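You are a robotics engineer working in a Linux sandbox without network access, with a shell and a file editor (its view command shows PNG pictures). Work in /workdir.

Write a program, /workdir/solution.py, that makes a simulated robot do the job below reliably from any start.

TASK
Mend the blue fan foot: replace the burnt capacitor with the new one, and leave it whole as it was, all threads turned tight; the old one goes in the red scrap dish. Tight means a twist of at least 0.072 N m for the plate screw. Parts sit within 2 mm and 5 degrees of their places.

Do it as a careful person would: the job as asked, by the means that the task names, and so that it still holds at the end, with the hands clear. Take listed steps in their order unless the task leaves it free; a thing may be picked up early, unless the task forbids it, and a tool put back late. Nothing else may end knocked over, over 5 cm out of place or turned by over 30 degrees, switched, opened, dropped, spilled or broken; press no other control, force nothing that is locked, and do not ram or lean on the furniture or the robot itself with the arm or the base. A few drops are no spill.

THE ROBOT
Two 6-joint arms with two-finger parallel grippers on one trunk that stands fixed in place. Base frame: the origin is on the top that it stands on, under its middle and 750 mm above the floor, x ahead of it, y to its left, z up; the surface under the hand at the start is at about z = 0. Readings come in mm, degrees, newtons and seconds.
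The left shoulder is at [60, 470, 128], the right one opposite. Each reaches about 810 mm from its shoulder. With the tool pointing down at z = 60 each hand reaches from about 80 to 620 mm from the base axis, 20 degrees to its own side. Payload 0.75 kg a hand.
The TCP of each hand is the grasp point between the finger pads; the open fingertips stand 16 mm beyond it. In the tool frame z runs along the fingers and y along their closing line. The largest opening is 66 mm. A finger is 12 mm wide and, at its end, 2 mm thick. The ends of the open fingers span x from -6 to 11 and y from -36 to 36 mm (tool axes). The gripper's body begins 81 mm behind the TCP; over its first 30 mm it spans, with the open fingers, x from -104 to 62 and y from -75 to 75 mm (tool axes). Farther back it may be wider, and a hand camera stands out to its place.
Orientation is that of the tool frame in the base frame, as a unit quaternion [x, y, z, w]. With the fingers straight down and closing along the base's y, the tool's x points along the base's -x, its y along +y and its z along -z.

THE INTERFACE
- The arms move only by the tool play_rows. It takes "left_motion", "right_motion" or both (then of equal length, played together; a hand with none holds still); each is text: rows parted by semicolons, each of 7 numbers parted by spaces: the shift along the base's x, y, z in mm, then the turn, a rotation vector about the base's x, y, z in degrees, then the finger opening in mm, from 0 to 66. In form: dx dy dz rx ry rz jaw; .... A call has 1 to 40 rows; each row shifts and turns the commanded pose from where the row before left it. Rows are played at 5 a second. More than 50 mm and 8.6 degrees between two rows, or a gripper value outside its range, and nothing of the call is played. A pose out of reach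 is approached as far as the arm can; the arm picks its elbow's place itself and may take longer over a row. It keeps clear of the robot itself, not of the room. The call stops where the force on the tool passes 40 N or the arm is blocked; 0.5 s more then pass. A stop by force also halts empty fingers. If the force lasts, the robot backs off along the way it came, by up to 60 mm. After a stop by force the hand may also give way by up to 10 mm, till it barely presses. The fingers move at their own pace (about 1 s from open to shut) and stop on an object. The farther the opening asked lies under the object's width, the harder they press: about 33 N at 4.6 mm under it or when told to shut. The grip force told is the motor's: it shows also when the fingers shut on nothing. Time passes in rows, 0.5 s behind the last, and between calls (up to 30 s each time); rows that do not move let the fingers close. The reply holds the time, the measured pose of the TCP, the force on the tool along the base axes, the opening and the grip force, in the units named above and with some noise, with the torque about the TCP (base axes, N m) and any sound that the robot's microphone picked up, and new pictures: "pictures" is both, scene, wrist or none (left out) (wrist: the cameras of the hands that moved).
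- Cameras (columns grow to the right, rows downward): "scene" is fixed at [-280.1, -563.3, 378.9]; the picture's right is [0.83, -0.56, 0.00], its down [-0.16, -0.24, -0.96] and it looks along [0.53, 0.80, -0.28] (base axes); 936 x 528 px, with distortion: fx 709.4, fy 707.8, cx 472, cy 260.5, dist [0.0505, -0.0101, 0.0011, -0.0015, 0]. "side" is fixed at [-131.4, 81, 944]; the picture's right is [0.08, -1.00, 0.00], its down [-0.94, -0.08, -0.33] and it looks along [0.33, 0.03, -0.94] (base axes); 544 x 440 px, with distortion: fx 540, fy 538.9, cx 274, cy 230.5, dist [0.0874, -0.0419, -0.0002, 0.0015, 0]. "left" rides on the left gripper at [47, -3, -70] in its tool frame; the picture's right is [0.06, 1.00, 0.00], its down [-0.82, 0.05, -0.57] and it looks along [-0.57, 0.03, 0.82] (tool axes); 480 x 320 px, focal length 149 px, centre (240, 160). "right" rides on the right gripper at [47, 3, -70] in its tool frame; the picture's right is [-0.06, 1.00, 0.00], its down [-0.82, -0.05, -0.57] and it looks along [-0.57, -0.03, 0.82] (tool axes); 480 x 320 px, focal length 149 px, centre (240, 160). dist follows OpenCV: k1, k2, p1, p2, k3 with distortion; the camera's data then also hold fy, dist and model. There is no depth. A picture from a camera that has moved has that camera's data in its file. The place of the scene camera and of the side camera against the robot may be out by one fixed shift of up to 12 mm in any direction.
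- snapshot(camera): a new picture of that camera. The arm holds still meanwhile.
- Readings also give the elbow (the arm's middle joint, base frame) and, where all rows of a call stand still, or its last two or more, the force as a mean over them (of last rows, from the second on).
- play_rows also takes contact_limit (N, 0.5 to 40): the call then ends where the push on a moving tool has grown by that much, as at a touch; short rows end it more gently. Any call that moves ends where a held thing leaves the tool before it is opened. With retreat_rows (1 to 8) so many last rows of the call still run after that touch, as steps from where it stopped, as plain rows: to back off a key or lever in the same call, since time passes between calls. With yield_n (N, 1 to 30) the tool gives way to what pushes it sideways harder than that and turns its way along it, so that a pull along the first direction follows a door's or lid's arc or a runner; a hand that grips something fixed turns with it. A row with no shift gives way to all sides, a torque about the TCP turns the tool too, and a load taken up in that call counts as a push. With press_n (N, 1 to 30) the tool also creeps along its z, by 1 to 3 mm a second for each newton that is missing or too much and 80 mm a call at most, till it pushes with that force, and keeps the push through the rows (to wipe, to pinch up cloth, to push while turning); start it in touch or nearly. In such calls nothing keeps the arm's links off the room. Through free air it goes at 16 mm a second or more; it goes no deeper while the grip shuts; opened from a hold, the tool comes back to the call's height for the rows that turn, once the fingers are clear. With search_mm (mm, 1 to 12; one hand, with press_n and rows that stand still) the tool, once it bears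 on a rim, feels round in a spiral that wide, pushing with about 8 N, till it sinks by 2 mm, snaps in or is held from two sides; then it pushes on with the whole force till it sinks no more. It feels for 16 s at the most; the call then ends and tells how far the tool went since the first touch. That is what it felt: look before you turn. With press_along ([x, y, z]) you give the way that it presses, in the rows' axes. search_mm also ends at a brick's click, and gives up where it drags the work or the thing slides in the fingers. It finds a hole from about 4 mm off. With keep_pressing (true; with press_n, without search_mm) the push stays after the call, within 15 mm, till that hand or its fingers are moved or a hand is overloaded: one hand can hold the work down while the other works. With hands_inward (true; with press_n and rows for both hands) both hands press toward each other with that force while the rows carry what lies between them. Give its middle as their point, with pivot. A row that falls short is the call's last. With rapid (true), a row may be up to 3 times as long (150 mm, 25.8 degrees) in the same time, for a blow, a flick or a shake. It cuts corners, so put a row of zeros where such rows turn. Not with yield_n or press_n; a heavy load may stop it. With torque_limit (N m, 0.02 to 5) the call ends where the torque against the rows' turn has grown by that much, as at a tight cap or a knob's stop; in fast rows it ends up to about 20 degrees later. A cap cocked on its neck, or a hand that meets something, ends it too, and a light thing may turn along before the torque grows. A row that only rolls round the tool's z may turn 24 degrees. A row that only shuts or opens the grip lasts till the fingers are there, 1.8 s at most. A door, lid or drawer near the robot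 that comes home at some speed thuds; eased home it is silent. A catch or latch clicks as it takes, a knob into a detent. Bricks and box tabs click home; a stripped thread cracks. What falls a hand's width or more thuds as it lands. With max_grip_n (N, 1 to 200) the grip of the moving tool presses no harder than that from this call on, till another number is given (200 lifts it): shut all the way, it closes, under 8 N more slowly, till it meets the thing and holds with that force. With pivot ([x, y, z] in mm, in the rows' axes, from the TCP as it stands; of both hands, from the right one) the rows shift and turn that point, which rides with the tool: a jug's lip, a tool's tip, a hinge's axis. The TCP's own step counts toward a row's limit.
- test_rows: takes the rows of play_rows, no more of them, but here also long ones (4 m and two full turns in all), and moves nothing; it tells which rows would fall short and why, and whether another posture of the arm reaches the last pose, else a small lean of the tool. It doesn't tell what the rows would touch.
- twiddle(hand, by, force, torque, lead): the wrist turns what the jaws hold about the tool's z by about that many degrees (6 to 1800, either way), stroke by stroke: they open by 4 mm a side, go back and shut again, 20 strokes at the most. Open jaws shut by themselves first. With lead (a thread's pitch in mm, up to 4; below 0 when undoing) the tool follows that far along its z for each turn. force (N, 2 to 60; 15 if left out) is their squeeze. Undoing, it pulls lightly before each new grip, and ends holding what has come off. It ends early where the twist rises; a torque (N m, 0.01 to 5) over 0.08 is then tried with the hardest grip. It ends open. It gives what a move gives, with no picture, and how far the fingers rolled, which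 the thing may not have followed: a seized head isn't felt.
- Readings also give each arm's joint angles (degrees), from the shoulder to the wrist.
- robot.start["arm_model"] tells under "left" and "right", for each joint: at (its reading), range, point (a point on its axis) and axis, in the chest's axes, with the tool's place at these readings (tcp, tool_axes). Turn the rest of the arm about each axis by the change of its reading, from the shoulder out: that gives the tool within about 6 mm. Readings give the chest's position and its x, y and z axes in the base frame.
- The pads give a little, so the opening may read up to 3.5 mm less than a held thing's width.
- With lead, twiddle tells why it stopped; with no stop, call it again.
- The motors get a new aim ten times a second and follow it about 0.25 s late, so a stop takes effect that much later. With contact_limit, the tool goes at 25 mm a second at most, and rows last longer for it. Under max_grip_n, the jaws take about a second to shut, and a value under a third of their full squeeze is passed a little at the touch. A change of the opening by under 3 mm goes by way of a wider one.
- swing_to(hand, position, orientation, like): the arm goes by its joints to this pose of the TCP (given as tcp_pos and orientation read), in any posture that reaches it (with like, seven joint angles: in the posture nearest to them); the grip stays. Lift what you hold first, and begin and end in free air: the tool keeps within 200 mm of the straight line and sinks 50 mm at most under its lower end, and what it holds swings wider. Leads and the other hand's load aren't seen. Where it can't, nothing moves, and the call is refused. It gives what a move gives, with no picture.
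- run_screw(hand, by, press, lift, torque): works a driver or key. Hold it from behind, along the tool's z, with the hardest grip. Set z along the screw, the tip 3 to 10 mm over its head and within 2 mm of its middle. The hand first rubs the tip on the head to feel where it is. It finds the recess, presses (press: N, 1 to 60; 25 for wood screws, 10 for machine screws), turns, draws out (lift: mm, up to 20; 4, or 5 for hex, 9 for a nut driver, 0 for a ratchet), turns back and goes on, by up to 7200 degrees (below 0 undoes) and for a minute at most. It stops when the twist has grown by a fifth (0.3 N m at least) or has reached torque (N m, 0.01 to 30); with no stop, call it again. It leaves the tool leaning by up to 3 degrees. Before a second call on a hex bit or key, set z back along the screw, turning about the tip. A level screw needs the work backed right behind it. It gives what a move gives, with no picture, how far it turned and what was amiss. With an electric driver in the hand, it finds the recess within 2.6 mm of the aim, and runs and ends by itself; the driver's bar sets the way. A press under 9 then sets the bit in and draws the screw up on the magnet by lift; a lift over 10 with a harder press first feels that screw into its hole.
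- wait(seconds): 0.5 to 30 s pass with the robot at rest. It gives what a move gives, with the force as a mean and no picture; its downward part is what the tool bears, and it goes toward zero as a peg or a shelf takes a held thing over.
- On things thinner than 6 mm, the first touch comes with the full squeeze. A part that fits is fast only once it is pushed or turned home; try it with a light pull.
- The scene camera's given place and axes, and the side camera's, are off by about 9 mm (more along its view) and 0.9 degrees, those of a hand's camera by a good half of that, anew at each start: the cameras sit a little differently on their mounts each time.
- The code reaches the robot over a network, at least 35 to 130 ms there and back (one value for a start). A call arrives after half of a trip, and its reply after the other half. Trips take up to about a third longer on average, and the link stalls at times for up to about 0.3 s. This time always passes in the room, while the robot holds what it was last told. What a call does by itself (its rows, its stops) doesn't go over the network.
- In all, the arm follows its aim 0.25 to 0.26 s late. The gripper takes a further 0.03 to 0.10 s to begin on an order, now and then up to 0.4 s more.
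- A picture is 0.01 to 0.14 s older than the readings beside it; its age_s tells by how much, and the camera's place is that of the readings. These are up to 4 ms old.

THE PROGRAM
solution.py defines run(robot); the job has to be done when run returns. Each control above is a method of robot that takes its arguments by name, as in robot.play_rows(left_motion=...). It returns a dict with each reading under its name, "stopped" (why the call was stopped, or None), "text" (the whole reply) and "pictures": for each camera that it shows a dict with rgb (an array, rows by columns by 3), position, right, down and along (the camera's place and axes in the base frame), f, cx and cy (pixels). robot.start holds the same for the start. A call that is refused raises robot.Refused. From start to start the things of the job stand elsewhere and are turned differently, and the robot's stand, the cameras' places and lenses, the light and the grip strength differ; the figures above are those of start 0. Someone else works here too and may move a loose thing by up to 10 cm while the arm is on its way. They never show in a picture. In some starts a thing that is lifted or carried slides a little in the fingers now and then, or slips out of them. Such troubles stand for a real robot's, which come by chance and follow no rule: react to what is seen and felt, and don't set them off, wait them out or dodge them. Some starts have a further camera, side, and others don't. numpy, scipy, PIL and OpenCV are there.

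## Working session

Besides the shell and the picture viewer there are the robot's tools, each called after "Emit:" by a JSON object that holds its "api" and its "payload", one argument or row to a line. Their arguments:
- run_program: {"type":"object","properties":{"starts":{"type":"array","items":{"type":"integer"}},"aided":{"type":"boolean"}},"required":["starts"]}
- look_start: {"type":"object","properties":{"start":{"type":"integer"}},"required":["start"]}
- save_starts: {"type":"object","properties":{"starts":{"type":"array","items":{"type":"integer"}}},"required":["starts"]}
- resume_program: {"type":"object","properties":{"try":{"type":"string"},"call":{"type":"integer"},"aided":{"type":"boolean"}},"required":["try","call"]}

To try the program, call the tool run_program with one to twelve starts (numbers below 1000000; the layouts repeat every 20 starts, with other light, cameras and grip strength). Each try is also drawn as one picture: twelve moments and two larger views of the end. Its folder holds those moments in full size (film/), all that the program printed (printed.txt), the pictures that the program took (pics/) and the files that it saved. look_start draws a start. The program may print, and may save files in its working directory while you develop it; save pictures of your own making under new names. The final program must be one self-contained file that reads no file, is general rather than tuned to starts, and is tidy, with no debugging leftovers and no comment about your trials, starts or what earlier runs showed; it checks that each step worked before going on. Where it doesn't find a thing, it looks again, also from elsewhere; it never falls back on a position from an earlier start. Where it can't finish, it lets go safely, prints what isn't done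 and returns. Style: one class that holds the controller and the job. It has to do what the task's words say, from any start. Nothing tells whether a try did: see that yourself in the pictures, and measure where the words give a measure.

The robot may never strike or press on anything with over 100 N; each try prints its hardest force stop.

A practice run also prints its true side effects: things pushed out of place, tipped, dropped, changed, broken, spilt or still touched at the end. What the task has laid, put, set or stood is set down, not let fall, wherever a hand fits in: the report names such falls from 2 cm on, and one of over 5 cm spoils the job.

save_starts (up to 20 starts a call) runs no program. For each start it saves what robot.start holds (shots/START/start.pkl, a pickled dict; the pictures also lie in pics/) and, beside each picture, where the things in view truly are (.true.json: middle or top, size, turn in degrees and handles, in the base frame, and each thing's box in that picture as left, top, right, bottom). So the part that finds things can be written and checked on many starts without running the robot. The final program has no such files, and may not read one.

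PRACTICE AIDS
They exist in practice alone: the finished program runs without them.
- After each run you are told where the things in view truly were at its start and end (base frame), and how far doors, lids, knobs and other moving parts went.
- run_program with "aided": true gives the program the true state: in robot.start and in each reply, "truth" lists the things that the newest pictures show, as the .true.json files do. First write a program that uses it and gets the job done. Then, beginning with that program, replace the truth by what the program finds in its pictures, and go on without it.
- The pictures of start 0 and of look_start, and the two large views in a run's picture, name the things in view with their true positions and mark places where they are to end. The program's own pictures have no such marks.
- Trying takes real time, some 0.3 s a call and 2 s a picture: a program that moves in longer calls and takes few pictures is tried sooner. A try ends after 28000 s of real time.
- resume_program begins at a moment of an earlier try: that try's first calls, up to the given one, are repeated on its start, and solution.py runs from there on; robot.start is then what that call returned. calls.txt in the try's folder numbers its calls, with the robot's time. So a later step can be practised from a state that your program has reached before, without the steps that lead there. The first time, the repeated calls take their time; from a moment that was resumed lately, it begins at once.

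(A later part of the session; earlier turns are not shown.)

View /workdir/tmp/m.png

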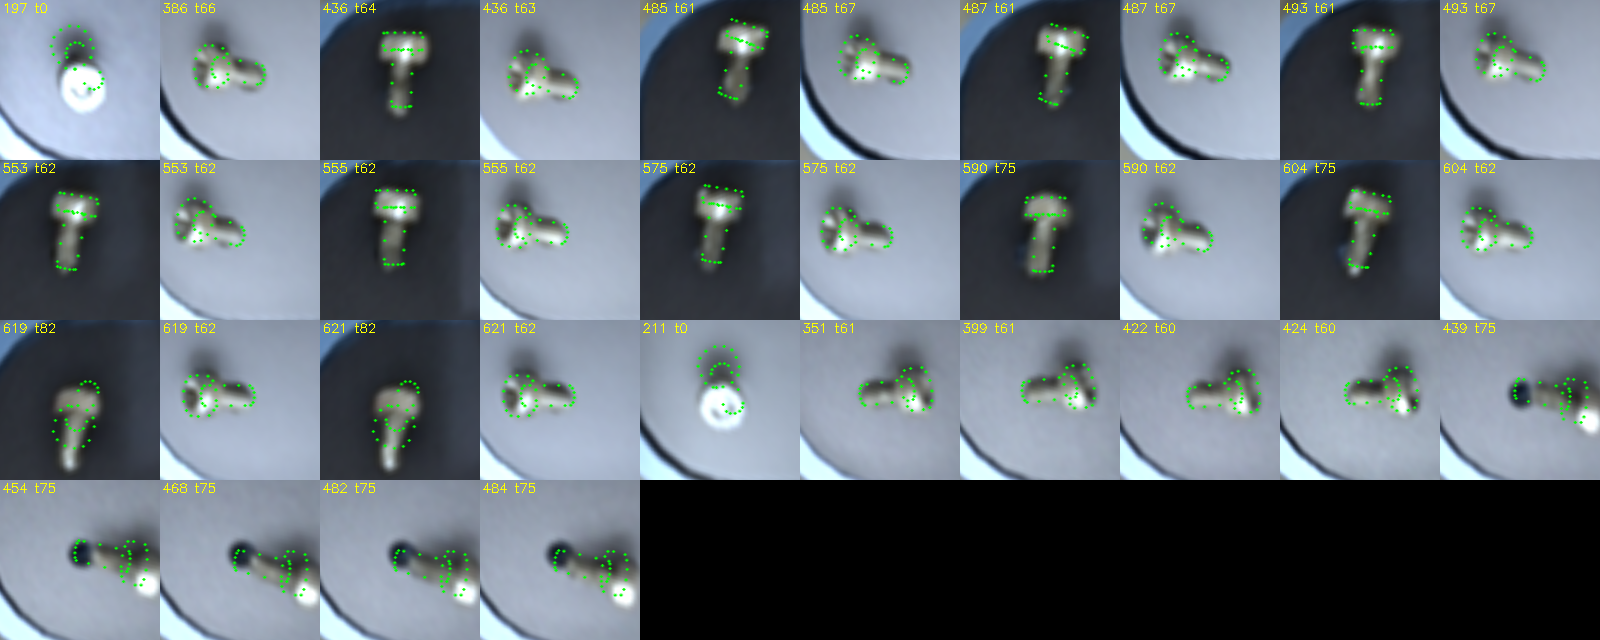

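```bash
cd /workdir && wc -l src/* && cat src/00_head.py src/10_arm.py
```

```text
  278 src/00_head.py
  231 src/10_arm.py
  166 src/20_sight.py
  107 src/30_setup.py
   38 src/40_screws.py
   71 src/50_plate.py
  153 src/60_capacitor.py
   88 src/70_driver.py
   31 src/80_job.py
    3 src/90_tail.py
 1166 total
"""Replace the capacitor in the blue fan foot.

All places are in the work frame: its origin lies on the table under the middle
of the foot, its axes run along the foot's sides. Each hand learns how its joint
readings map to that frame from what its own camera sees of the foot's rim.
Lengths are in mm, angles in degrees.
"""
from itertools import product
from types import SimpleNamespace

import cv2
import numpy as np
from scipy import ndimage
from scipy.spatial.transform import Rotation

# The parts.
MAT_Z, CLEAT_Z, RIM_Z, PLATE_Z = 8.0, 24.0, 52.0, 51.0
OVERHEAD_Z, PARK_Z, FRONT_X = 255.0, 270.0, 175.0
SCREWS = np.array([[55.0, 55, 0], [-55, 55, 0], [55, -55, 0], [-55, -55, 0]])
BOSS_Z, DISH_Z, HEAD_HEIGHT, HEAD_WIDTH, RIB_WIDTH = 48.0, 12.0, 3.1, 7.9, 14.0
STROKE, TWIST, WORK_Y = 190.0, 0.15, -40.0
CAPACITOR, DISH, TRAY = (37.0, 15.0, 25.0), (92.0, 72.0), (240.0, 500.0)
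DRIVER_TIP_Z, HOLDER_Z, HANDLE_Z, CAP_Z, DRIVER_YAW = 10.0, 83.0, 148.0, 203.0, 50.0

# The hand: straight edges and the outline of one finger, with y counted from its pad.
TIP, PAD_X = 15.0, 3.3
FINGER_EDGES = np.array([
    [[17.76, 23.03, -33.42], [7.92, 0.76, 16.3]], [[11.61, 0.1, 14.7], [2.06, -0.07, 14.99]],
    [[-0.95, -0.28, 17.22], [-26.01, 6.75, -52.09]], [[3.65, 6.1, -20.23], [9.66, 6.07, -43.11]],
    [[10.13, 6.37, -44.49], [19.15, 7.59, -54.1]], [[18.65, 7.69, -56.49], [7.48, 7.55, -56.57]]])
FINGER_OUTLINE = np.array([[9, 0, 16], [0, 0, 16], [-31, 7, -66], [-31, 7, -85],
                           [-31, 300, -85], [18, 300, -33], [18, 23, -33]], float)
JOINT_FRICTION = np.array([0.35, 0.55, 0.38, 0.05, 0.08, 0.2])
JOINT_STIFFNESS = 7000.0  # N mm for each degree, at the shoulder and the elbow.
PECKS = np.array([[0, 0, 0], [0, 0, 0], [1.5, 0, 0], [-1.5, 0, 0], [0, 1.5, 0], [0, -1.5, 0]])
WIDE, NARROW = (10, 6, 4, 2.5, 1.5), (4, 2.5, 1.5)  # How many pixels away the rounds of a fit look for edges.
STILL = np.zeros(6)
POSE_SCATTER = np.array([0.3, 0.3, 0.3, 0.1, 0.1, 0.1])


def require(condition, trouble):
    if not condition:
        raise RuntimeError(trouble)


def frame(position=(0, 0, 0), turn=(0, 0, 0)):
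    """A 4 x 4 pose from a position and a rotation vector."""
    pose = np.eye(4)
    pose[:3, :3] = cv2.Rodrigues(np.radians(np.array(turn, float)))[0]
    pose[:3, 3] = position
    return pose


def upright(position, yaw):
    """The tool pointing down, with its camera looking toward yaw."""
    return frame(position, (0, 0, yaw)) @ frame(turn=(0, 180, 0))


def raised(pose, height):
    return frame((0, 0, height)) @ pose


def nudge(pose, step):
    """The pose shifted and turned by six numbers given in the outer axes."""
    moved = frame(turn=step[3:6]) @ pose
    moved[:3, 3] = pose[:3, 3] + step[:3]
    return moved


def gap(goal, pose):
    """The step that nudges pose to goal."""
    turn = Rotation.from_matrix(goal[:3, :3] @ pose[:3, :3].T).as_rotvec(degrees=True)
    return np.r_[goal[:3, 3] - pose[:3, 3], turn]


def place(pose, points):
    return np.asarray(points, float) @ pose[:3, :3].T + pose[:3, 3]


def wrap(angle, period=360.0):
    return (angle + period / 2) % period - period / 2


def eased(rows, length):
    """The shares of a way that are done after each row; a fast move gets a soft start and end."""
    count = int(rows) + 1
    shares = np.arange(1.0, count + 1)
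    return (np.r_[0.3, shares[:-1], count - 0.4, count - 0.12, count] if length / count > 3 else shares) / count


def square_distance(points, half, radius):
    """How far points lie outside a level square with round corners."""
    local = abs(np.asarray(points)[..., :2]) - (half - radius)
    return np.linalg.norm(np.maximum(local, 0), axis=-1) + np.minimum(local.max(-1), 0) - radius


def filled(low, high, spacing=12.0):
    """A grid of points that fills a box."""
    axes = [np.linspace(a, b, int((b - a) / spacing) + 2) for a, b in zip(low, high)]
    return np.stack(np.meshgrid(*axes), -1).reshape(-1, 3)


def rounded_square(half, radius, z, step=3.0):
    """Points on a level square with round corners, and their outward normals."""
    flat = half - radius
    side = np.linspace(-flat, flat, int(2 * flat / step))
    arc = np.linspace(0, np.pi / 2, int(radius * np.pi / 2 / step) + 2)[1:-1]
    normals = np.vstack([np.tile([1.0, 0, 0], (len(side), 1)), np.c_[np.cos(arc), np.sin(arc), 0 * arc]])
    points = radius * normals + [flat, 0, z]
    points[:, 1] += np.r_[side, np.full(len(arc), flat)]
    turns = [frame(turn=(0, 0, a)) for a in (0, 90, 180, 270)]
    return np.vstack([place(t, points) for t in turns]), np.vstack([place(t, normals) for t in turns])


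def circle(radius, centre, count=24):
    angles = np.arange(count) * 2 * np.pi / count
    return centre + radius * np.c_[np.cos(angles), np.sin(angles), 0 * angles]


def box(size, centre=(0, 0, 0)):
    return centre + (np.mgrid[:2, :2, :2].reshape(3, -1).T - 0.5) * size


def robust_step(residuals, x, prior):
    """One Gauss-Newton step with Cauchy weights; prior is the information that holds x at zero."""
    r = residuals(x)
    jac = np.array([(residuals(x + 1e-3 * e) - r) / 1e-3 for e in np.eye(len(x))]).T
    dx = np.zeros(len(x))
    for _ in range(8):
        weighted = jac.T / (1 + (r + jac @ dx) ** 2)
        information = weighted @ jac + prior
        dx = -np.linalg.solve(information, weighted @ r + prior @ x)
    return x + dx, r + jac @ dx, information


def project(view, camera, points):
    local = (np.asarray(points, float) - camera[:3, 3]) @ camera[:3, :3]
    return view.centre + view.f * local[..., :2] / np.maximum(local[..., 2:], 1e-3)


def back_project(view, camera, pixels, z):
    flat = (np.asarray(pixels, float) - view.centre) / view.f
    rays = np.concatenate([flat, np.ones(flat.shape[:-1] + (1,))], -1) @ camera[:3, :3].T
    return camera[:3, 3] + rays * (z - camera[2, 3]) / np.minimum(rays[..., 2:], -1e-3)


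def sample(image, pixels):
    if image.ndim == 3:
        return np.stack([sample(channel, pixels) for channel in cv2.split(image)], -1)
    return ndimage.map_coordinates(image, [pixels[..., 1], pixels[..., 0]], order=1, mode="nearest")


def edge_pixels(view, camera, points, tangents):
    """Where points of an edge fall in the picture, and the edge's unit normals there."""
    pixels = project(view, camera, points)
    along = project(view, camera, points + 0.1 * tangents) - pixels
    along /= np.linalg.norm(along, axis=1, keepdims=True) + 1e-12
    return pixels, np.c_[along[:, 1], -along[:, 0]]


def find_edges(image, pixels, normals, reach):
    """The steepest rise, or change of colour, within reach along each normal: its place and its slope."""
    steps = np.arange(-reach - 1, reach + 1.01, 0.25)
    line = pixels[:, None] + steps[:, None] * normals[:, None]
    aside = np.c_[-normals[:, 1], normals[:, 0]][:, None]
    profile = sum(sample(image, line + k * aside) for k in (-1, 0, 1)) / 3
    slope = 4 * ndimage.gaussian_filter1d(profile, 2.5, axis=1, order=1, mode="nearest")
    if image.ndim == 3:
        slope = np.sqrt(slope.mean(2) ** 2 + 6 * slope.var(2))
    row = np.arange(len(pixels))
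    at = np.argmax((slope * np.exp(-0.5 * (steps / reach) ** 2))[:, 4:-4], axis=1) + 4
    for _ in range(3):
        at = at + (slope[row, at + 1] > slope[row, at]) - 1 * (slope[row, at - 1] > slope[row, at])
    before, peak, after = slope[row, at - 1], slope[row, at], slope[row, at + 1]
    offset = steps[at] + 0.125 * np.clip((before - after) / np.minimum(before - 2 * peak + after, -1e-9), -2, 2)
    return pixels + offset[:, None] * normals, np.where(abs(offset) < reach, peak, 0)


def grid(half, cell):
    """A level square of points round the origin."""
    steps = np.arange(-round(half / cell), round(half / cell) + 1) * cell
    return np.stack(np.meshgrid(steps, steps, 0.0, indexing="ij"), -1)[:, :, 0]


def top_view(view, image, places):
    """What the image shows at a grid of places."""
    return cv2.remap(image, np.float32(project(view, view.camera, places)), None, cv2.INTER_LINEAR)


def cover(view, points):
    """The pixels that a convex body hides."""
    hull = cv2.convexHull(np.int32(np.clip(project(view, view.camera, points), -3000, 3000)))
    return cv2.fillConvexPoly(np.zeros(view.light.shape, np.float32), hull, 1)


def find_ring(view, near, reach, bore, radius):
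    """The best place within reach for a bright level ring round a dark hole, and how well it matches."""
    half = int(2 * radius + 7)
    out = np.hypot(*np.mgrid[-half:half + 1, -half:half + 1] * 0.5)
    hole, ring, outside = out < bore - 0.4, (out > bore + 0.7) & (out < radius - 0.5), abs(out - radius - 2.2) < 1
    kernel = np.float32(ring / ring.sum() - 0.6 * hole / hole.sum() - 0.4 * outside / outside.sum())
    places = grid(reach + half / 2, 0.5) + near
    match = cv2.matchTemplate(top_view(view, view.light, places), kernel, cv2.TM_CCOEFF_NORMED)
    _, score, _, (j, i) = cv2.minMaxLoc(match)
    return places[i + half, j + half], score


def patches(view, mask, z):
    """The mask's patches, taken to lie at height z: for each its pose, with x the long way, and its two sizes."""
    found = []
    for contour in cv2.findContours(np.uint8(mask * view.free), cv2.RETR_EXTERNAL, cv2.CHAIN_APPROX_NONE)[0]:
        if len(contour) > 12 and sample(cv2.erode(view.free, None), contour).min() > 0:
            outline = back_project(view, view.camera, contour, z)[..., :2]
            centre, sizes, yaw = cv2.minAreaRect(np.float32(outline))
            found.append((frame((*centre, z), (0, 0, yaw + 90 * (sizes[1] > sizes[0]))), max(sizes), min(sizes)))
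    return found


def silhouette(view, pose, parts):
    """Points and tangents along the outlines of a body's convex parts, in the body's frame."""
    points, tangents = [], []
    for part in parts:
        pixels = np.clip(project(view, view.camera, place(pose, part)), -2000, 2000)
        hull = cv2.convexHull(pixels.astype(np.float32), returnPoints=False)[:, 0]
        for i, j in zip(hull, np.roll(hull, -1)):
            count = min(int(np.linalg.norm(pixels[j] - pixels[i]) / 2.5) + 1, 30)
            points.append(part[i] + (np.arange(count)[:, None] + 0.5) / count * (part[j] - part[i]))
            tangents += [(part[j] - part[i]) / np.linalg.norm(part[j] - part[i])] * count
    return np.vstack(points), np.array(tangents)


def fit_body(view, image, pose, parts, spread, reaches=(6, 4, 2.5, 1.5)):
    """Fit a body's pose to its outline; gives the pose and the share of the visible outline that agrees."""
    x = np.zeros(6)
    for reach in reaches:
        guess = pose @ frame(x[:3], x[3:])
        points, tangents = silhouette(view, guess, parts)
        pixels, normals = edge_pixels(view, view.camera, place(guess, points), tangents @ guess[:3, :3].T)
        found, slope = find_edges(image, pixels, normals, reach)
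        visible = sample(view.free, pixels) > 0.99
        weight = visible * (slope > 2) * np.clip(slope / 10, 0.3, 1) * 4 / reach

        def misses(step):
            moved = place(pose @ frame(step[:3], step[3:]), points)
            return ((project(view, view.camera, moved) - found) * normals).sum(1)
        x = robust_step(lambda step: misses(step) * weight, x, np.diag(np.array(spread, float) ** -2))[0]
    return pose @ frame(x[:3], x[3:]), np.sum((abs(misses(x)) < 0.9) & (weight > 0)) / max(visible.sum(), 12)


# The plate as convex parts, counted from the middle of its top: the slab, the rib and the screw heads.
SCREW_HEAD = np.vstack([circle(4, (0, 0, 0.6)), circle(4, (0, 0, 2.8)), circle(3.4, (0, 0, 3.7))])
PLATE = [np.vstack([rounded_square(74.3, 24.3, z, 8)[0] for z in (0, -3)]), box((14, 61, 10), (0, 0, 5)),
         *(SCREW_HEAD + screw for screw in SCREWS)]
BLOCK, SOCKET = [box(CAPACITOR), box(CAPACITOR)[1::2]], frame((0, 0, 31.5), (0, 0, 90))
FOOT = np.vstack([rounded_square(80, 30, z, 10)[0] for z in (MAT_Z, RIM_Z)])
SEAT, RIB_GRIP = frame((0, 0, PLATE_Z)), upright((0, 0, 18), -90) @ frame((-PAD_X, 0, 0))
# The room that the hand takes up: rail, camera, bracket and wrist; and one finger.
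HAND = np.vstack([filled((-42, -75, -108), (16, 75, -81)), filled((16, -16, -95), (62, 16, -65)),
                  filled((-104, -24, -152), (-20, 24, -98)), filled((-30, -32, -235), (30, 32, -108), 25)])
FINGER = np.vstack([np.linspace(*ends, 10) for ends in (
    ((8, 2, 15), (18, 24, -33)), ((-2, 2, 15), (-31, 7, -66)), ((-2, 2, 15), (-20, 38, -66)))])


class FanFootRepair:
    """The controller of both arms, and the job."""

    def __init__(self, robot):
        self.robot = robot
        self.reply = robot.start
        self.right = self.make_arm("right", -1)
        self.left = self.make_arm("left", 1)
        self.holder = None  # The mouth of the screwdriver's holder.
        self.dish = None
        self.plate = None  # Its pose while it is off the foot.
        self.plate_level = None  # The height at which the fingertips meet the seated plate.
        self.tray_shift = 0.0
        self.sounds = ""

    # ------------------------------------------------------------------ the arms

    def make_arm(self, name, side):
        model = self.robot.start["arm_model"][name]
        chest = np.array(self.robot.start["chest position"], float)
        axes = np.array(model["axis"], float)
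        real = np.linalg.norm(axes, axis=1) > 0.5
        tool, mount = frame(chest + model["tcp"]), frame((47.2, -2.8 * side, -70.9))
        tool[:3, :3] = Rotation.from_matrix(np.array(model["tool_axes"]).T).as_matrix()
        mount[:3, :3] = Rotation.from_euler("ZXZ", [-90 - 3.45 * side, 35.1, 180], degrees=True).as_matrix()
        arm = SimpleNamespace(
            name=name, side=side, real=real, tool=tool, mount=mount,
            axes=axes[real] / np.linalg.norm(axes[real], axis=1, keepdims=True),
            points=np.array(model["point"])[real] + chest, rest=np.array(model["at"])[real],
            limits=np.array(model["range"])[real], jaw=66.0, load=None,
            # What to add to the six joint readings, and then to the position, to reach the work frame.
            offsets=np.zeros(9), doubt=np.diag([4, 0.4, 0.4, 3, 3, 4, 60, 60, 2.0]) ** 2,
            # How far each joint's command must lie from its angle to bear the arm's weight.
            lead=np.array([0, -0.9, -0.5, 0, 0, 0]), slack=np.zeros(6))
        self.read(arm)
        arm.command = self.forward(arm, arm.joints)[0]
        return arm

    @staticmethod
    def forward(arm, joints):
        """The tool's pose at these joint angles, and how it changes with each of them."""
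        pose, axes, points = np.eye(4), [], []
        for axis, point, angle in zip(arm.axes, arm.points, joints - arm.rest):
            axes.append(pose[:3, :3] @ axis)
            points.append(place(pose, point))
            link = frame(turn=axis * angle)
            link[:3, 3] = point - link[:3, :3] @ point
            pose = pose @ link
        pose = pose @ arm.tool
        return pose, np.c_[np.radians(np.cross(axes, pose[:3, 3] - points)), axes].T

    def inverse(self, arm, goal, joints):
        """The joint angles for a pose, found from nearby ones; None if it is out of reach."""
        for _ in range(30):
            pose, jac = self.forward(arm, joints)
            miss = gap(goal, pose)
            if np.abs(miss).max() < 0.004:
                joints = wrap(joints)
                within = (joints > arm.limits[:, 0] + 1) & (joints < arm.limits[:, 1] - 1)
                return joints if within.all() else None
            step = np.linalg.solve(jac.T @ jac + 1e-4 * np.eye(6), jac.T @ miss)
            joints = joints + step * min(1.0, 15 / np.abs(step).max())
        return None

    def read(self, arm):
        """Take over the last reply; the tool's pose refines the rounded joint readings."""
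        joints = np.array(self.reply[arm.name + "_joint angles"], float)[arm.real]
        told = frame(self.reply[arm.name + "_tcp_pos"])
        told[:3, :3] = Rotation.from_quat(self.reply[arm.name + "_orientation"]).as_matrix()
        pose, jac = self.forward(arm, joints)
        arm.joints = joints + np.linalg.solve(jac.T @ jac + 2 * np.eye(6), jac.T @ gap(told, pose))
        arm.opening = self.reply[arm.name + "_opening"]
        arm.force = np.array(self.reply[arm.name + "_force"], float)
        arm.moment = np.array(self.reply[arm.name + "_moment"], float)

    def pose(self, arm, joints=None):
        """Where the tool is in the work frame, now or at these joint readings."""
        joints = arm.joints if joints is None else joints
        return frame(arm.offsets[6:]) @ self.forward(arm, joints + arm.offsets[:6])[0]

    def held(self, arm):
        """The pose of the hand's load, or of the empty hand."""
        return self.pose(arm) if arm.load is None else self.pose(arm) @ arm.load

    def joints_for(self, arm, goal, near=None):
        """The joint readings at which the tool has this pose in the work frame, or None."""
        near = arm.joints if near is None else near
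        joints = self.inverse(arm, frame(-arm.offsets[6:]) @ goal, near + arm.offsets[:6])
        return None if joints is None else joints - arm.offsets[:6]

    def take(self, reply):
        self.reply = reply
        self.sounds += str(reply.get("heard") or "")
        self.read(self.left)
        self.read(self.right)
        return not reply["stopped"]

    def swing(self, arm, joints):
        """Go to these joint angles. Unlike rows, this leaves the command known."""
        arm.command, like = self.forward(arm, joints + arm.lead)[0], np.zeros(len(arm.real))
        like[arm.real] = joints
        self.take(self.robot.swing_to(
            hand=arm.name, position=arm.command[:3, 3].tolist(), like=like.tolist(),
            orientation=Rotation.from_matrix(arm.command[:3, :3]).as_quat().tolist()))

    def play(self, arm, rows, **options):
        """Play rows of (step, opening) and keep track of the command; False if a torque limit ended them."""
        arm.slack = np.zeros(6)
        for first in range(0, len(rows), 40):
            batch = rows[first:first + 40]
            text = "; ".join(" ".join(f"{v:.4f}" for v in (*step, jaw)) for step, jaw in batch)
            for step, arm.jaw in batch:
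                arm.command = nudge(arm.command, step)
            if not self.take(self.robot.play_rows(**{arm.name + "_motion": text}, **options)):
                arm.command = self.forward(arm, arm.joints + arm.lead)[0]
                reason = self.reply["stopped"]
                require("torque" in reason, f"the {arm.name} arm was stopped: {reason}")
                return False
        return True

    def rows_through(self, arm, commands, jaw):
        """Rows that lead the command through these sets of joint angles."""
        rows, last = [], arm.command
        for joints in commands:
            pose = self.forward(arm, joints)[0]
            step = gap(pose, last)
            parts = int(max(np.linalg.norm(step[:3]) / 48, np.linalg.norm(step[3:]) / 8.4)) + 1
            rows += [(step / parts, jaw)] * parts
            last = pose
        return rows

    def follow(self, arm, path, jaw, learn=True):
        """Go through joint readings. Each command leads by the joint's friction, and drops that lead at the end."""
        signs, commands = np.zeros(6), []
        for last, joints in zip([arm.joints, *path], path):
            signs = np.where(abs(joints - last) > 0.04 / len(path), np.sign(joints - last), signs)
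            commands.append(joints + arm.lead + signs * JOINT_FRICTION)
        commands += [commands[-1], path[-1] + arm.lead]
        self.play(arm, self.rows_through(arm, commands, arm.jaw if jaw is None else jaw))
        if learn:
            arm.lead[:3] += 0.5 * np.clip(path[-1] - arm.joints, -0.6, 0.6)[:3]

    def move(self, arm, goal, speed=30.0, jaw=None, learn=True):
        """Go straight to a pose; speed is in mm a row."""
        start, path = self.pose(arm), [arm.joints]
        way = gap(goal, start)
        for share in eased(max(np.linalg.norm(way[:3]) / speed, np.linalg.norm(way[3:]) / 7), np.abs(way).max()):
            path.append(self.joints_for(arm, nudge(start, share * way), path[-1]))
            require(path[-1] is not None, f"a pose is out of the {arm.name} arm's reach")
        self.follow(arm, path[1:], jaw, learn)

    def carry(self, arm, goal, speed=25.0, learn=True):
        """Move the load straight to a pose."""
        self.move(arm, goal @ np.linalg.inv(arm.load), speed, learn=learn)

    def travel(self, arm, goal, jaw=None):
        """Go to a pose by the joints; over the top of everything where the direct way isn't clear."""
        def direct(pose):
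            end = self.joints_for(arm, pose)
            require(end is not None, f"a pose is out of the {arm.name} arm's reach")
            way = np.linalg.norm(gap(pose, self.pose(arm))[:3])
            return [arm.joints + share * (end - arm.joints)
                    for share in eased(max(way / 35, np.abs(end - arm.joints).max() / 7), 99)]
        jaw = arm.jaw if jaw is None else jaw
        room = [self.clearance(arm, joints, max(jaw, arm.opening)) for joints in [arm.joints, *direct(goal)]]
        if min(room) > min(12, room[0] - 2, room[-1] - 2):
            self.follow(arm, direct(goal), jaw)
        else:
            self.move(arm, self.overhead(arm, self.pose(arm)))
            self.follow(arm, direct(self.overhead(arm, goal)), jaw)
            self.move(arm, goal)

    def overhead(self, arm, pose, height=OVERHEAD_Z):
        """The pose lifted over everything, and drawn in as far as that needs."""
        lifted = raised(pose, max(height - pose[2, 3], 0))
        inward = (arm.points[1] + arm.offsets[6:] - pose[:3, 3]) * [0.03, 0.03, 0]
        for _ in range(10):
            joints = self.joints_for(arm, lifted)
            if joints is not None and joints[2] > 20:
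                break
            lifted = frame(inward) @ lifted
        return lifted

    def clearance(self, arm, joints, jaw):
        """How far the hand and forearm are from the foot, the screwdriver and the leaflet's side of the table."""
        tool = self.pose(arm, joints)
        fingers = FINGER + [0, jaw / 2, 0]
        points = place(tool, np.vstack([HAND, fingers, fingers * [1, -1, 1]]))
        x, y, z = points.T
        out = square_distance(points, 80, 30)
        room = [np.maximum(abs(out + 2.5) - 2.5, z - RIM_Z), 0.8 * (FRONT_X + 0.7 * z - x),
                np.max([abs(out - 8) - 8, np.minimum(abs(x), abs(y)) - 31, z - CLEAT_Z], axis=0)]
        if self.holder is not None:
            upper = self.pose(arm, np.r_[joints[:3], arm.rest[3:] - arm.offsets[3:6]]) @ np.linalg.inv(arm.tool)
            for body, radius in ((points, 20), (np.linspace(*place(upper, arm.points[[2, 4]]), 20), 55)):
                room.append(np.hypot(np.hypot(*(body - self.holder)[:, :2].T), np.maximum(body[:, 2] - 198, 0)) - radius)
        return min(part.min() for part in room)

    def creep(self, arm, point, stride, rests=1):
        """One short step of the load or the empty hand toward a point, allowing for the joints that stick."""
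        wanted = np.clip((point - self.held(arm)[:3, 3]) * [0.7, 0.7, 1], [-2, -2, -stride], [2, 2, stride])
        jac, before, slack = self.forward(arm, arm.joints)[1], arm.joints, arm.slack
        rates, step = np.linalg.inv(jac)[:, :3], np.zeros(3)
        for _ in range(60):
            pull = slack + rates @ step
            step += 0.3 * (wanted - jac[:3] @ (pull - np.clip(pull, -JOINT_FRICTION, JOINT_FRICTION)) - 0.06 * step)
        self.play(arm, [(np.r_[step, 0, 0, 0], arm.jaw)] + [(STILL, arm.jaw)] * rests)
        moved = arm.joints - before
        slack = np.where(abs(moved) > 0.08, np.sign(moved), slack + rates @ step - moved)
        arm.slack = np.clip(slack, -JOINT_FRICTION, JOINT_FRICTION)

    def steer(self, arm, point, stride=2.5):
        """Creep straight up or down to a point; False if something is in the way."""
        way = point[2] - self.held(arm)[2, 3]
        for _ in range(int(abs(way) / stride) + 4):
            self.creep(arm, point, stride)
            if (point[2] - self.held(arm)[2, 3]) * np.sign(way) < 0.6:
                return True
            if arm.force[2] * np.sign(way) < -12:
                break
        return False

    def stiffness(self, arm):
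        """How many newtons the tool presses for each mm that its command lies too low."""
        return 3.4e5 / np.sum((arm.command[:2, 3] - arm.points[1, :2]) ** 2)

    def touch_down(self, arm, point, press=4.0):
        """Creep down toward a point till the tool bears on something; gives the push, or 0 if there was none."""
        self.set_jaw(arm, arm.jaw)
        forces = [arm.force[2]]
        while len(forces) < 30 and self.held(arm)[2, 3] > point[2] + 0.6:
            self.creep(arm, point, np.clip(3 / self.stiffness(arm), 0.6, 2), rests=2)
            push = arm.force[2] - np.median(forces[:3])
            if push > press:
                return push
            forces.append(arm.force[2])
        return 0.0

    def press(self, arm, force):
        """Lean the shoulder and the elbow so that the tool presses straight down with that much more force."""
        lean = -np.degrees(self.forward(arm, arm.joints)[1][2]) * [0, 1, 1, 0, 0, 0] * force / JOINT_STIFFNESS
        command = self.inverse(arm, arm.command, arm.joints)
        self.play(arm, self.rows_through(arm, [command + share * lean for share in (0.4, 0.8, 1, 1, 1)], arm.jaw))

    def set_jaw(self, arm, jaw):
        self.play(arm, [(STILL, jaw)] * 2)
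```

```bash
cd /workdir && cat src/20_sight.py src/30_setup.py
```

```text
    # ------------------------------------------------------------------ sight

    def picture(self, arm):
        """A picture of the hand's camera, with the fingers masked and the colours balanced."""
        shot = self.robot.snapshot(camera=arm.name)["pictures"][arm.name]
        rgb = shot["rgb"].astype(np.float32)
        view = SimpleNamespace(f=shot["f"], centre=np.array([shot["cx"], shot["cy"]]) - 0.5, opening=arm.opening,
                               light=rgb @ np.float32([0.299, 0.587, 0.114]), camera=self.pose(arm) @ arm.mount)
        fingers = np.zeros(view.light.shape, np.uint8)
        for side in (-1, 1):
            outline = project(view, arm.mount, (FINGER_OUTLINE + [0, arm.opening / 2, 0]) * [1, side, 1])
            cv2.fillPoly(fingers, [np.round(outline).astype(np.int32)], 1)
        view.free = np.pad(1 - cv2.dilate(fingers, np.ones((5, 5)))[3:-3, 3:-3], 3).astype(np.float32)
        core = cv2.erode(fingers, np.ones((9, 9))) > 0
        black = rgb[core & (view.light <= np.percentile(view.light[core], 70))].mean(0)
        colours = cv2.blur(rgb, (3, 3))[(view.free > 0) & (rgb.max(2) < 248)]
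        ranked = colours[np.argsort(colours.sum(1))]
        white = np.median(ranked[int(0.8 * len(ranked)):int(0.97 * len(ranked))], axis=0)
        view.colour = cv2.GaussianBlur(np.maximum((rgb - black) / np.maximum(white - black, 10) * 125 + 25, 0),
                                       (0, 0), 0.7)
        red, green, blue = cv2.split(view.colour)
        view.red = (red - green - abs(green - blue)) / (red + green + blue + 60)
        view.blue = np.clip(((blue - red) / (blue + red + 80) - 0.09) / 0.08, 0, 1) * view.free
        return view

    @staticmethod
    def finger_edges(opening):
        points, tangents = [], []
        counts = (20, 4, 30, 8, 10, 8) if opening > 40 else (20, 4, 30)
        for side in (-1, 1):
            for (first, last), count in zip(FINGER_EDGES, counts):
                margin = 0.25 if count == 4 else 0.1
                shares = np.linspace(margin, 1 - margin, count)[:, None]
                points.append((first + shares * (last - first) + [0, opening / 2, 0]) * [1, side, 1])
                tangents += [-side * (last - first) * [1, side, 1] / np.linalg.norm(last - first)] * count
        return np.vstack(points), np.array(tangents)

    def fit_mount(self, arm, views):
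        """How the camera sits on the hand, from the edges of the fingers; and the share of edges that agree."""
        grid = np.arange(-21, 21.1, 1.5)
        shifts = np.stack(np.meshgrid(grid, grid, grid), -1).reshape(-1, 3)
        shifts = shifts[np.linalg.norm(shifts @ arm.mount[:3, :3] / [3, 3, 6], axis=1) < 4.5]
        edges, score = [(view, *self.finger_edges(view.opening)) for view in views], 0
        for view, points, tangents in edges:
            normals = 3 * edge_pixels(view, arm.mount, points, tangents)[1]
            pixels, image = project(view, arm.mount, points - shifts[:, None]), np.log(view.light + 15)
            score = score + np.clip(sample(image, pixels + normals) - sample(image, pixels - normals), -0.5, 0.5).sum(1)
        x = np.r_[shifts[np.argmax(score)], 0, 0, 0]
        for reach in (6, 4, 3, 2, 2):
            seen = []
            for view, points, tangents in edges:
                pixels, normals = edge_pixels(view, nudge(arm.mount, x), points, tangents)
                found, slope = find_edges(view.light, pixels, normals, reach)
                seen.append(np.c_[points, found, normals][slope > 4])
            points, found, normals = np.split(np.vstack(seen), [3, 5], axis=1)
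            x, misses, _ = robust_step(
                lambda s: ((project(views[0], nudge(arm.mount, s), points) - found) * normals).sum(1) * 6 / reach,
                x, np.diag(np.array([4, 4, 6, 0.2, 0.2, 0.2]) ** -2.0))
        return nudge(arm.mount, x), np.sum(abs(misses) < 1.5) / sum(len(e[1]) for e in edges)

    @staticmethod
    def find_foot(view):
        """Search a whole picture for the blue rim; gives the camera's rough pose in the work frame."""
        cell, half = 3.0, 34
        x, y = np.mgrid[-half:half + 1, -half:half + 1] * cell
        kernels = {}
        for yaw in range(-16, 17, 4):
            local = abs(place(frame(turn=(0, 0, -yaw)), np.stack([x, y, 0 * x], -1))[..., :2]) - 50
            depth = np.linalg.norm(np.maximum(local, 0), axis=2) + np.minimum(local.max(2), 0) - 27.5
            ring, inside, outside = np.exp(-0.5 * (depth / 3) ** 2), abs(depth + 16) < 8, abs(depth - 18) < 7
            kernels[yaw] = np.float32(ring / ring.sum() - 0.5 * inside / inside.sum() - 0.5 * outside / outside.sum())
        x, y = np.mgrid[-30:420:cell, -330:380:cell]
        table, best = np.stack([x, y, np.full(x.shape, RIM_Z)], -1), (-np.inf, None)
        for rise, roll, pitch in np.mgrid[-10:11:10, -9:10:3, -9:10:3].reshape(3, -1).T:
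            camera = nudge(view.camera, np.array([0, 0, rise, roll, pitch, 0.0]))
            pixels = project(view, camera, table).astype(np.float32)
            plan = cv2.remap(view.blue, pixels[..., 0], pixels[..., 1], cv2.INTER_LINEAR)
            for yaw, kernel in kernels.items():
                _, score, _, (j, i) = cv2.minMaxLoc(cv2.matchTemplate(plan, kernel, cv2.TM_CCORR))
                if score > best[0]:
                    foot = frame(table[i + half, j + half] * [1, 1, 0], (0, 0, yaw))
                    best = score, np.linalg.inv(foot) @ camera
        return best[1]

    @staticmethod
    def fit_rim(view, camera, prior):
        """Fit the camera's pose to the rim. Gives the step to it, its information and the share of edges that agree."""
        outer, outward = rounded_square(80, 30, RIM_Z)
        tangents, middle, x = np.cross([0, 0, 1], outward), outer - 2.5 * outward, np.zeros(6)
        for reach in (14, 8, 4):
            guess, steps = nudge(camera, x), np.arange(-reach - 5, reach + 5.1, 0.5)
            blue = sample(view.blue, project(view, guess, middle[:, None] + steps[:, None] * outward[:, None]))
            ridge = (blue[:, 8:-12] + blue[:, 12:-8] - blue[:, :-20] - blue[:, 20:]) / 2
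            found, normals = edge_pixels(view, guess, middle + steps[10 + ridge.argmax(1), None] * outward, tangents)
            good = (ridge.max(1) > 0.25) & (sample(view.free, found) > 0.99)
            x = robust_step(lambda s: ((project(view, nudge(camera, s), middle) - found) * normals).sum(1)[good]
                            * 4 / reach, x, prior)[0]
        points, off_rim = np.vstack([outer, outer - 5 * outward]), np.vstack([outward, -outward])
        tangents, is_outer = np.vstack([tangents, tangents]), np.arange(len(points)) < len(outer)
        for reach in (2.5, 1.5, 1.5):
            guess = nudge(camera, x)
            pixels, normals = edge_pixels(view, guess, points, tangents)
            width = ((project(view, guess, points - 2.5 * off_rim) - pixels) * normals).sum(1, keepdims=True)
            normals *= np.sign(width)
            width = np.minimum(abs(width), 2.5)
            darker = sample(view.light, pixels + width * normals) < sample(view.light, pixels - 1.5 * normals)
            normals[darker & is_outer] *= -1
            found, slope = find_edges(view.light, pixels, normals, reach)
            visible = sample(view.free, pixels) > 0.99
            good = visible & (slope > 3)
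            weight = (np.clip(slope / 15, 0.3, 1) * np.clip(width[:, 0] / 2, 0.3, 1))[good] * 5 / reach
            x, misses, information = robust_step(
                lambda s: ((project(view, nudge(camera, s), points) - found) * normals).sum(1)[good] * weight, x, prior)
        return x, information, np.sum(abs(misses / weight) < 0.75) / max(visible.sum(), 120)

    @staticmethod
    def fit_bosses(view, camera, prior):
        """Like fit_rim, for the open foot: by the four screw bosses and the rim's outer edge."""
        bosses, spots, x = [], [], np.zeros(6)
        for boss in SCREWS + [0, 0, BOSS_Z]:
            spot, score = find_ring(view, boss, 8, 2.6, 6.8)
            if score > 0.4 and sample(view.free, project(view, camera, circle(6, spot))).min() > 0.5:
                bosses.append(boss)
                spots.append(project(view, camera, spot))
        if len(bosses) < 2:
            return x, prior, 0.0
        x = robust_step(lambda s: (project(view, nudge(camera, s), bosses) - spots).ravel() / 2, x, prior / 4)[0]
        points, outward = rounded_square(80, 30, RIM_Z)
        points = np.vstack([points] + [circle(size, boss, 12) for boss in bosses for size in (2.6, 6.8)])
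        tangents = np.cross([0, 0, 1], np.vstack([outward] + [circle(1, 0, 12)] * 2 * len(bosses)))
        for reach in (2.5, 1.5, 1.5):
            pixels, normals = edge_pixels(view, nudge(camera, x), points, tangents)
            found, slope = find_edges(view.colour, pixels, normals, reach)
            visible = sample(view.free, pixels) > 0.99
            good = visible & (slope > 3)
            weight = np.clip(slope / 15, 0.3, 1)[good] * 5 / reach
            x, misses, information = robust_step(
                lambda s: ((project(view, nudge(camera, s), points) - found) * normals).sum(1)[good] * weight, x, prior)
        return x, information, np.sum(abs(misses / weight) < 0.75) / max(visible.sum(), 120)

    def unsettle(self, shift=1.0, turn=0.6):
        """Note that the foot may have shifted and turned by about this much."""
        for arm in (self.left, self.right):
            swivel = np.zeros(9)
            swivel[0], swivel[6:] = 1, np.radians(np.cross(arm.axes[0], arm.points[0] + arm.offsets[6:]))
            arm.doubt += turn ** 2 * np.outer(swivel, swivel) + np.diag([0] * 6 + [shift, shift, 0]) ** 2

    def look(self, arm):
        """Take a picture and correct the arm's offsets by the foot in it; view.agreed tells how well it fitted."""
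        view = self.picture(arm)
        tool = self.pose(arm)
        arm.doubt += np.diag([0.02, 0.01, 0.01, 0.02, 0.02, 0.05, 0.3, 0.3, 0.05]) ** 2
        lever = np.eye(6)
        lever[:3, 3:] = np.radians(np.cross(np.eye(3), view.camera[:3, 3] - tool[:3, 3])).T
        slopes = lever @ np.c_[self.forward(arm, arm.joints + arm.offsets[:6])[1], np.eye(6)[:, :3]]
        expected = slopes @ arm.doubt @ slopes.T + np.diag(POSE_SCATTER ** 2)
        fit = self.fit_rim if self.plate is None else self.fit_bosses
        step, information, view.agreed = fit(view, view.camera, np.linalg.inv(expected + np.eye(6)))
        view.surprise = np.linalg.solve(lever, step)
        if view.agreed > 0.6:
            gain = arm.doubt @ slopes.T @ np.linalg.inv(expected + 6 * np.linalg.inv(information))
            arm.offsets += gain @ step
            arm.doubt -= gain @ slopes @ arm.doubt
            view.camera = self.pose(arm) @ arm.mount
        return view

    # ------------------------------------------------------------------ getting ready

    def park(self, arm):
        """Draw the hand up and back to its own side."""
        shoulder = arm.points[1] + arm.offsets[6:]
        self.move(arm, self.overhead(arm, self.pose(arm), PARK_Z), 40)
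        self.move(arm, upright((shoulder[0] + 130, shoulder[1] - 130 * arm.side, PARK_Z), -60 * arm.side), 40)

    def use(self, arm):
        """Make room for this arm."""
        other = self.left if arm is self.right else self.right
        if other.command[1, 3] * other.side < 270 or other.command[2, 3] < 240:
            self.park(other)
        return arm

    def calibrate(self, arm, spot):
        """Learn how the camera sits on the hand, and where the foot is; the search begins at a spot in the base frame."""
        yaw = -90 * arm.side
        for aside in (0, 60, -40, 120):
            arm.offsets[:] = 0
            x, y = spot[0], spot[1] + aside * arm.side
            self.move(arm, upright((x, y + 60 * arm.side, PARK_Z), yaw), 40, jaw=30)
            views = [self.picture(arm)]
            self.move(arm, upright((x, y, 200 if aside < 100 else PARK_Z), yaw), 40, jaw=66)
            arm.mount, agreed = self.fit_mount(arm, views + [self.picture(arm)])
            view = self.picture(arm)
            camera = self.find_foot(view)
            step, _, found = self.fit_rim(view, camera, np.diag(np.array([10, 10, 10, 3, 3, 3]) ** -2.0))
            if agreed > 0.5 and found > 0.6:
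                break
        else:
            raise RuntimeError(f"the {arm.name} camera doesn't find the fan foot")
        tool = nudge(camera, step) @ np.linalg.inv(arm.mount)
        arm.offsets[6:8] = gap(tool, self.pose(arm))[:2]
        for _ in range(3):
            slopes = np.c_[self.forward(arm, arm.joints + arm.offsets[:6])[1], np.eye(6)[:, :3]]
            expected = slopes @ arm.doubt @ slopes.T + np.diag([2, 2, 2, 0.5, 0.5, 0.5]) ** 2
            arm.offsets += arm.doubt @ slopes.T @ np.linalg.solve(expected, gap(tool, self.pose(arm)))
        for (x, y, z), turn in (((0, 20, 140), 0), ((0, 20, 130), 80), ((40, 40, 125), 0)):
            self.move(arm, upright((x, y * arm.side, z), yaw + turn * arm.side))
            self.look(arm)
        self.inspect(arm)

    def inspect(self, arm):
        """Look at the foot from above till its place is certain; gives the last view."""
        for x, y, z in ((0, 20, 120), (0, 15, 110), (20, 30, 140), (-20, 10, 150), (0, 20, 120)):
            self.travel(arm, upright((x, y * arm.side, z), -90 * arm.side), 66 if arm.load is None else 0)
            view = self.look(arm)
            if view.agreed > 0.6 and np.linalg.norm(view.surprise[:3]) < 2.5:
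                return view
            self.unsettle(3, 1)
        raise RuntimeError("the fan foot isn't seen in its place")

    def slide_tray(self, arm, distance):
        """Shift the tray along its length by the rib of the screwed-on plate; gives how far it went."""
        self.inspect(arm)
        require(self.grasp(arm, SEAT @ RIB_GRIP, 34, RIB_WIDTH), "the plate's rib can't be gripped")
        start = self.pose(arm)
        lead = np.sign(distance) * np.array([3.0, 8, 0])
        for share in np.linspace(0, 1, int(abs(distance) / 15) + 3)[1:]:
            goal = frame((0, share * distance, 0)) @ start
            self.move(arm, frame(lead) @ goal, 8, learn=False)
            lead = np.clip(lead + 0.7 * gap(goal, self.pose(arm))[:3], [-10, -16, -2], [10, 16, 2])
        moved = gap(self.pose(arm), start)
        self.move(arm, self.pose(arm), learn=False)
        self.set_jaw(arm, 34)
        self.move(arm, raised(self.pose(arm), 25))
        for each in (self.left, self.right):
            each.offsets[6:8] -= moved[:2]
        self.unsettle(4, 2)
        self.inspect(arm)
        return moved[1]

    def grasp(self, arm, grip, jaw, width):
        """Come down on a thing of this width and shut the fingers on it; False if they don't get it."""
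        self.travel(arm, raised(grip, 35), jaw)
        self.move(arm, raised(grip, 14), 15)
        if self.steer(arm, grip[:3, 3]):
            self.set_jaw(arm, 0)
            if abs(arm.opening + 0.5 - width) < 2:
                return True
        self.set_jaw(arm, jaw)
        self.move(arm, raised(grip, 35))
        return False

    def see_load(self, arm, parts, reaches):
        """Find anew how the load sits between the fingers."""
        view, pads = self.picture(arm), self.pose(arm) @ frame((PAD_X, 0, TIP - 4))
        inside = np.linalg.inv(pads) @ self.held(arm)
        found, agreed = fit_body(view, view.colour, pads, [place(inside, part) for part in parts],
                                 (4, 0.1, 3, 1, 3, 1), reaches)
        dbg('#%d' % self.robot.n, 'load %.2f' % agreed, gap(np.linalg.inv(pads) @ found, np.eye(4)))
        if agreed > 0.5:
            arm.load = np.linalg.inv(self.pose(arm)) @ found @ inside

    def release(self, arm, push, jaw):
        """Take the push off a thing that has been set down, let go of it and rise."""
        self.press(arm, -push)
        self.set_jaw(arm, jaw)
        arm.load = None
        self.move(arm, raised(self.pose(arm), 30), 10, learn=False)

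    def lower(self, arm, goal):
        """Bring the load down at a pose till it bears on something; gives the push."""
        self.carry(arm, raised(goal, 20), 15)
        self.steer(arm, raised(goal, 5)[:3, 3], 3)
        return self.touch_down(arm, raised(goal, -12)[:3, 3], 3)
```

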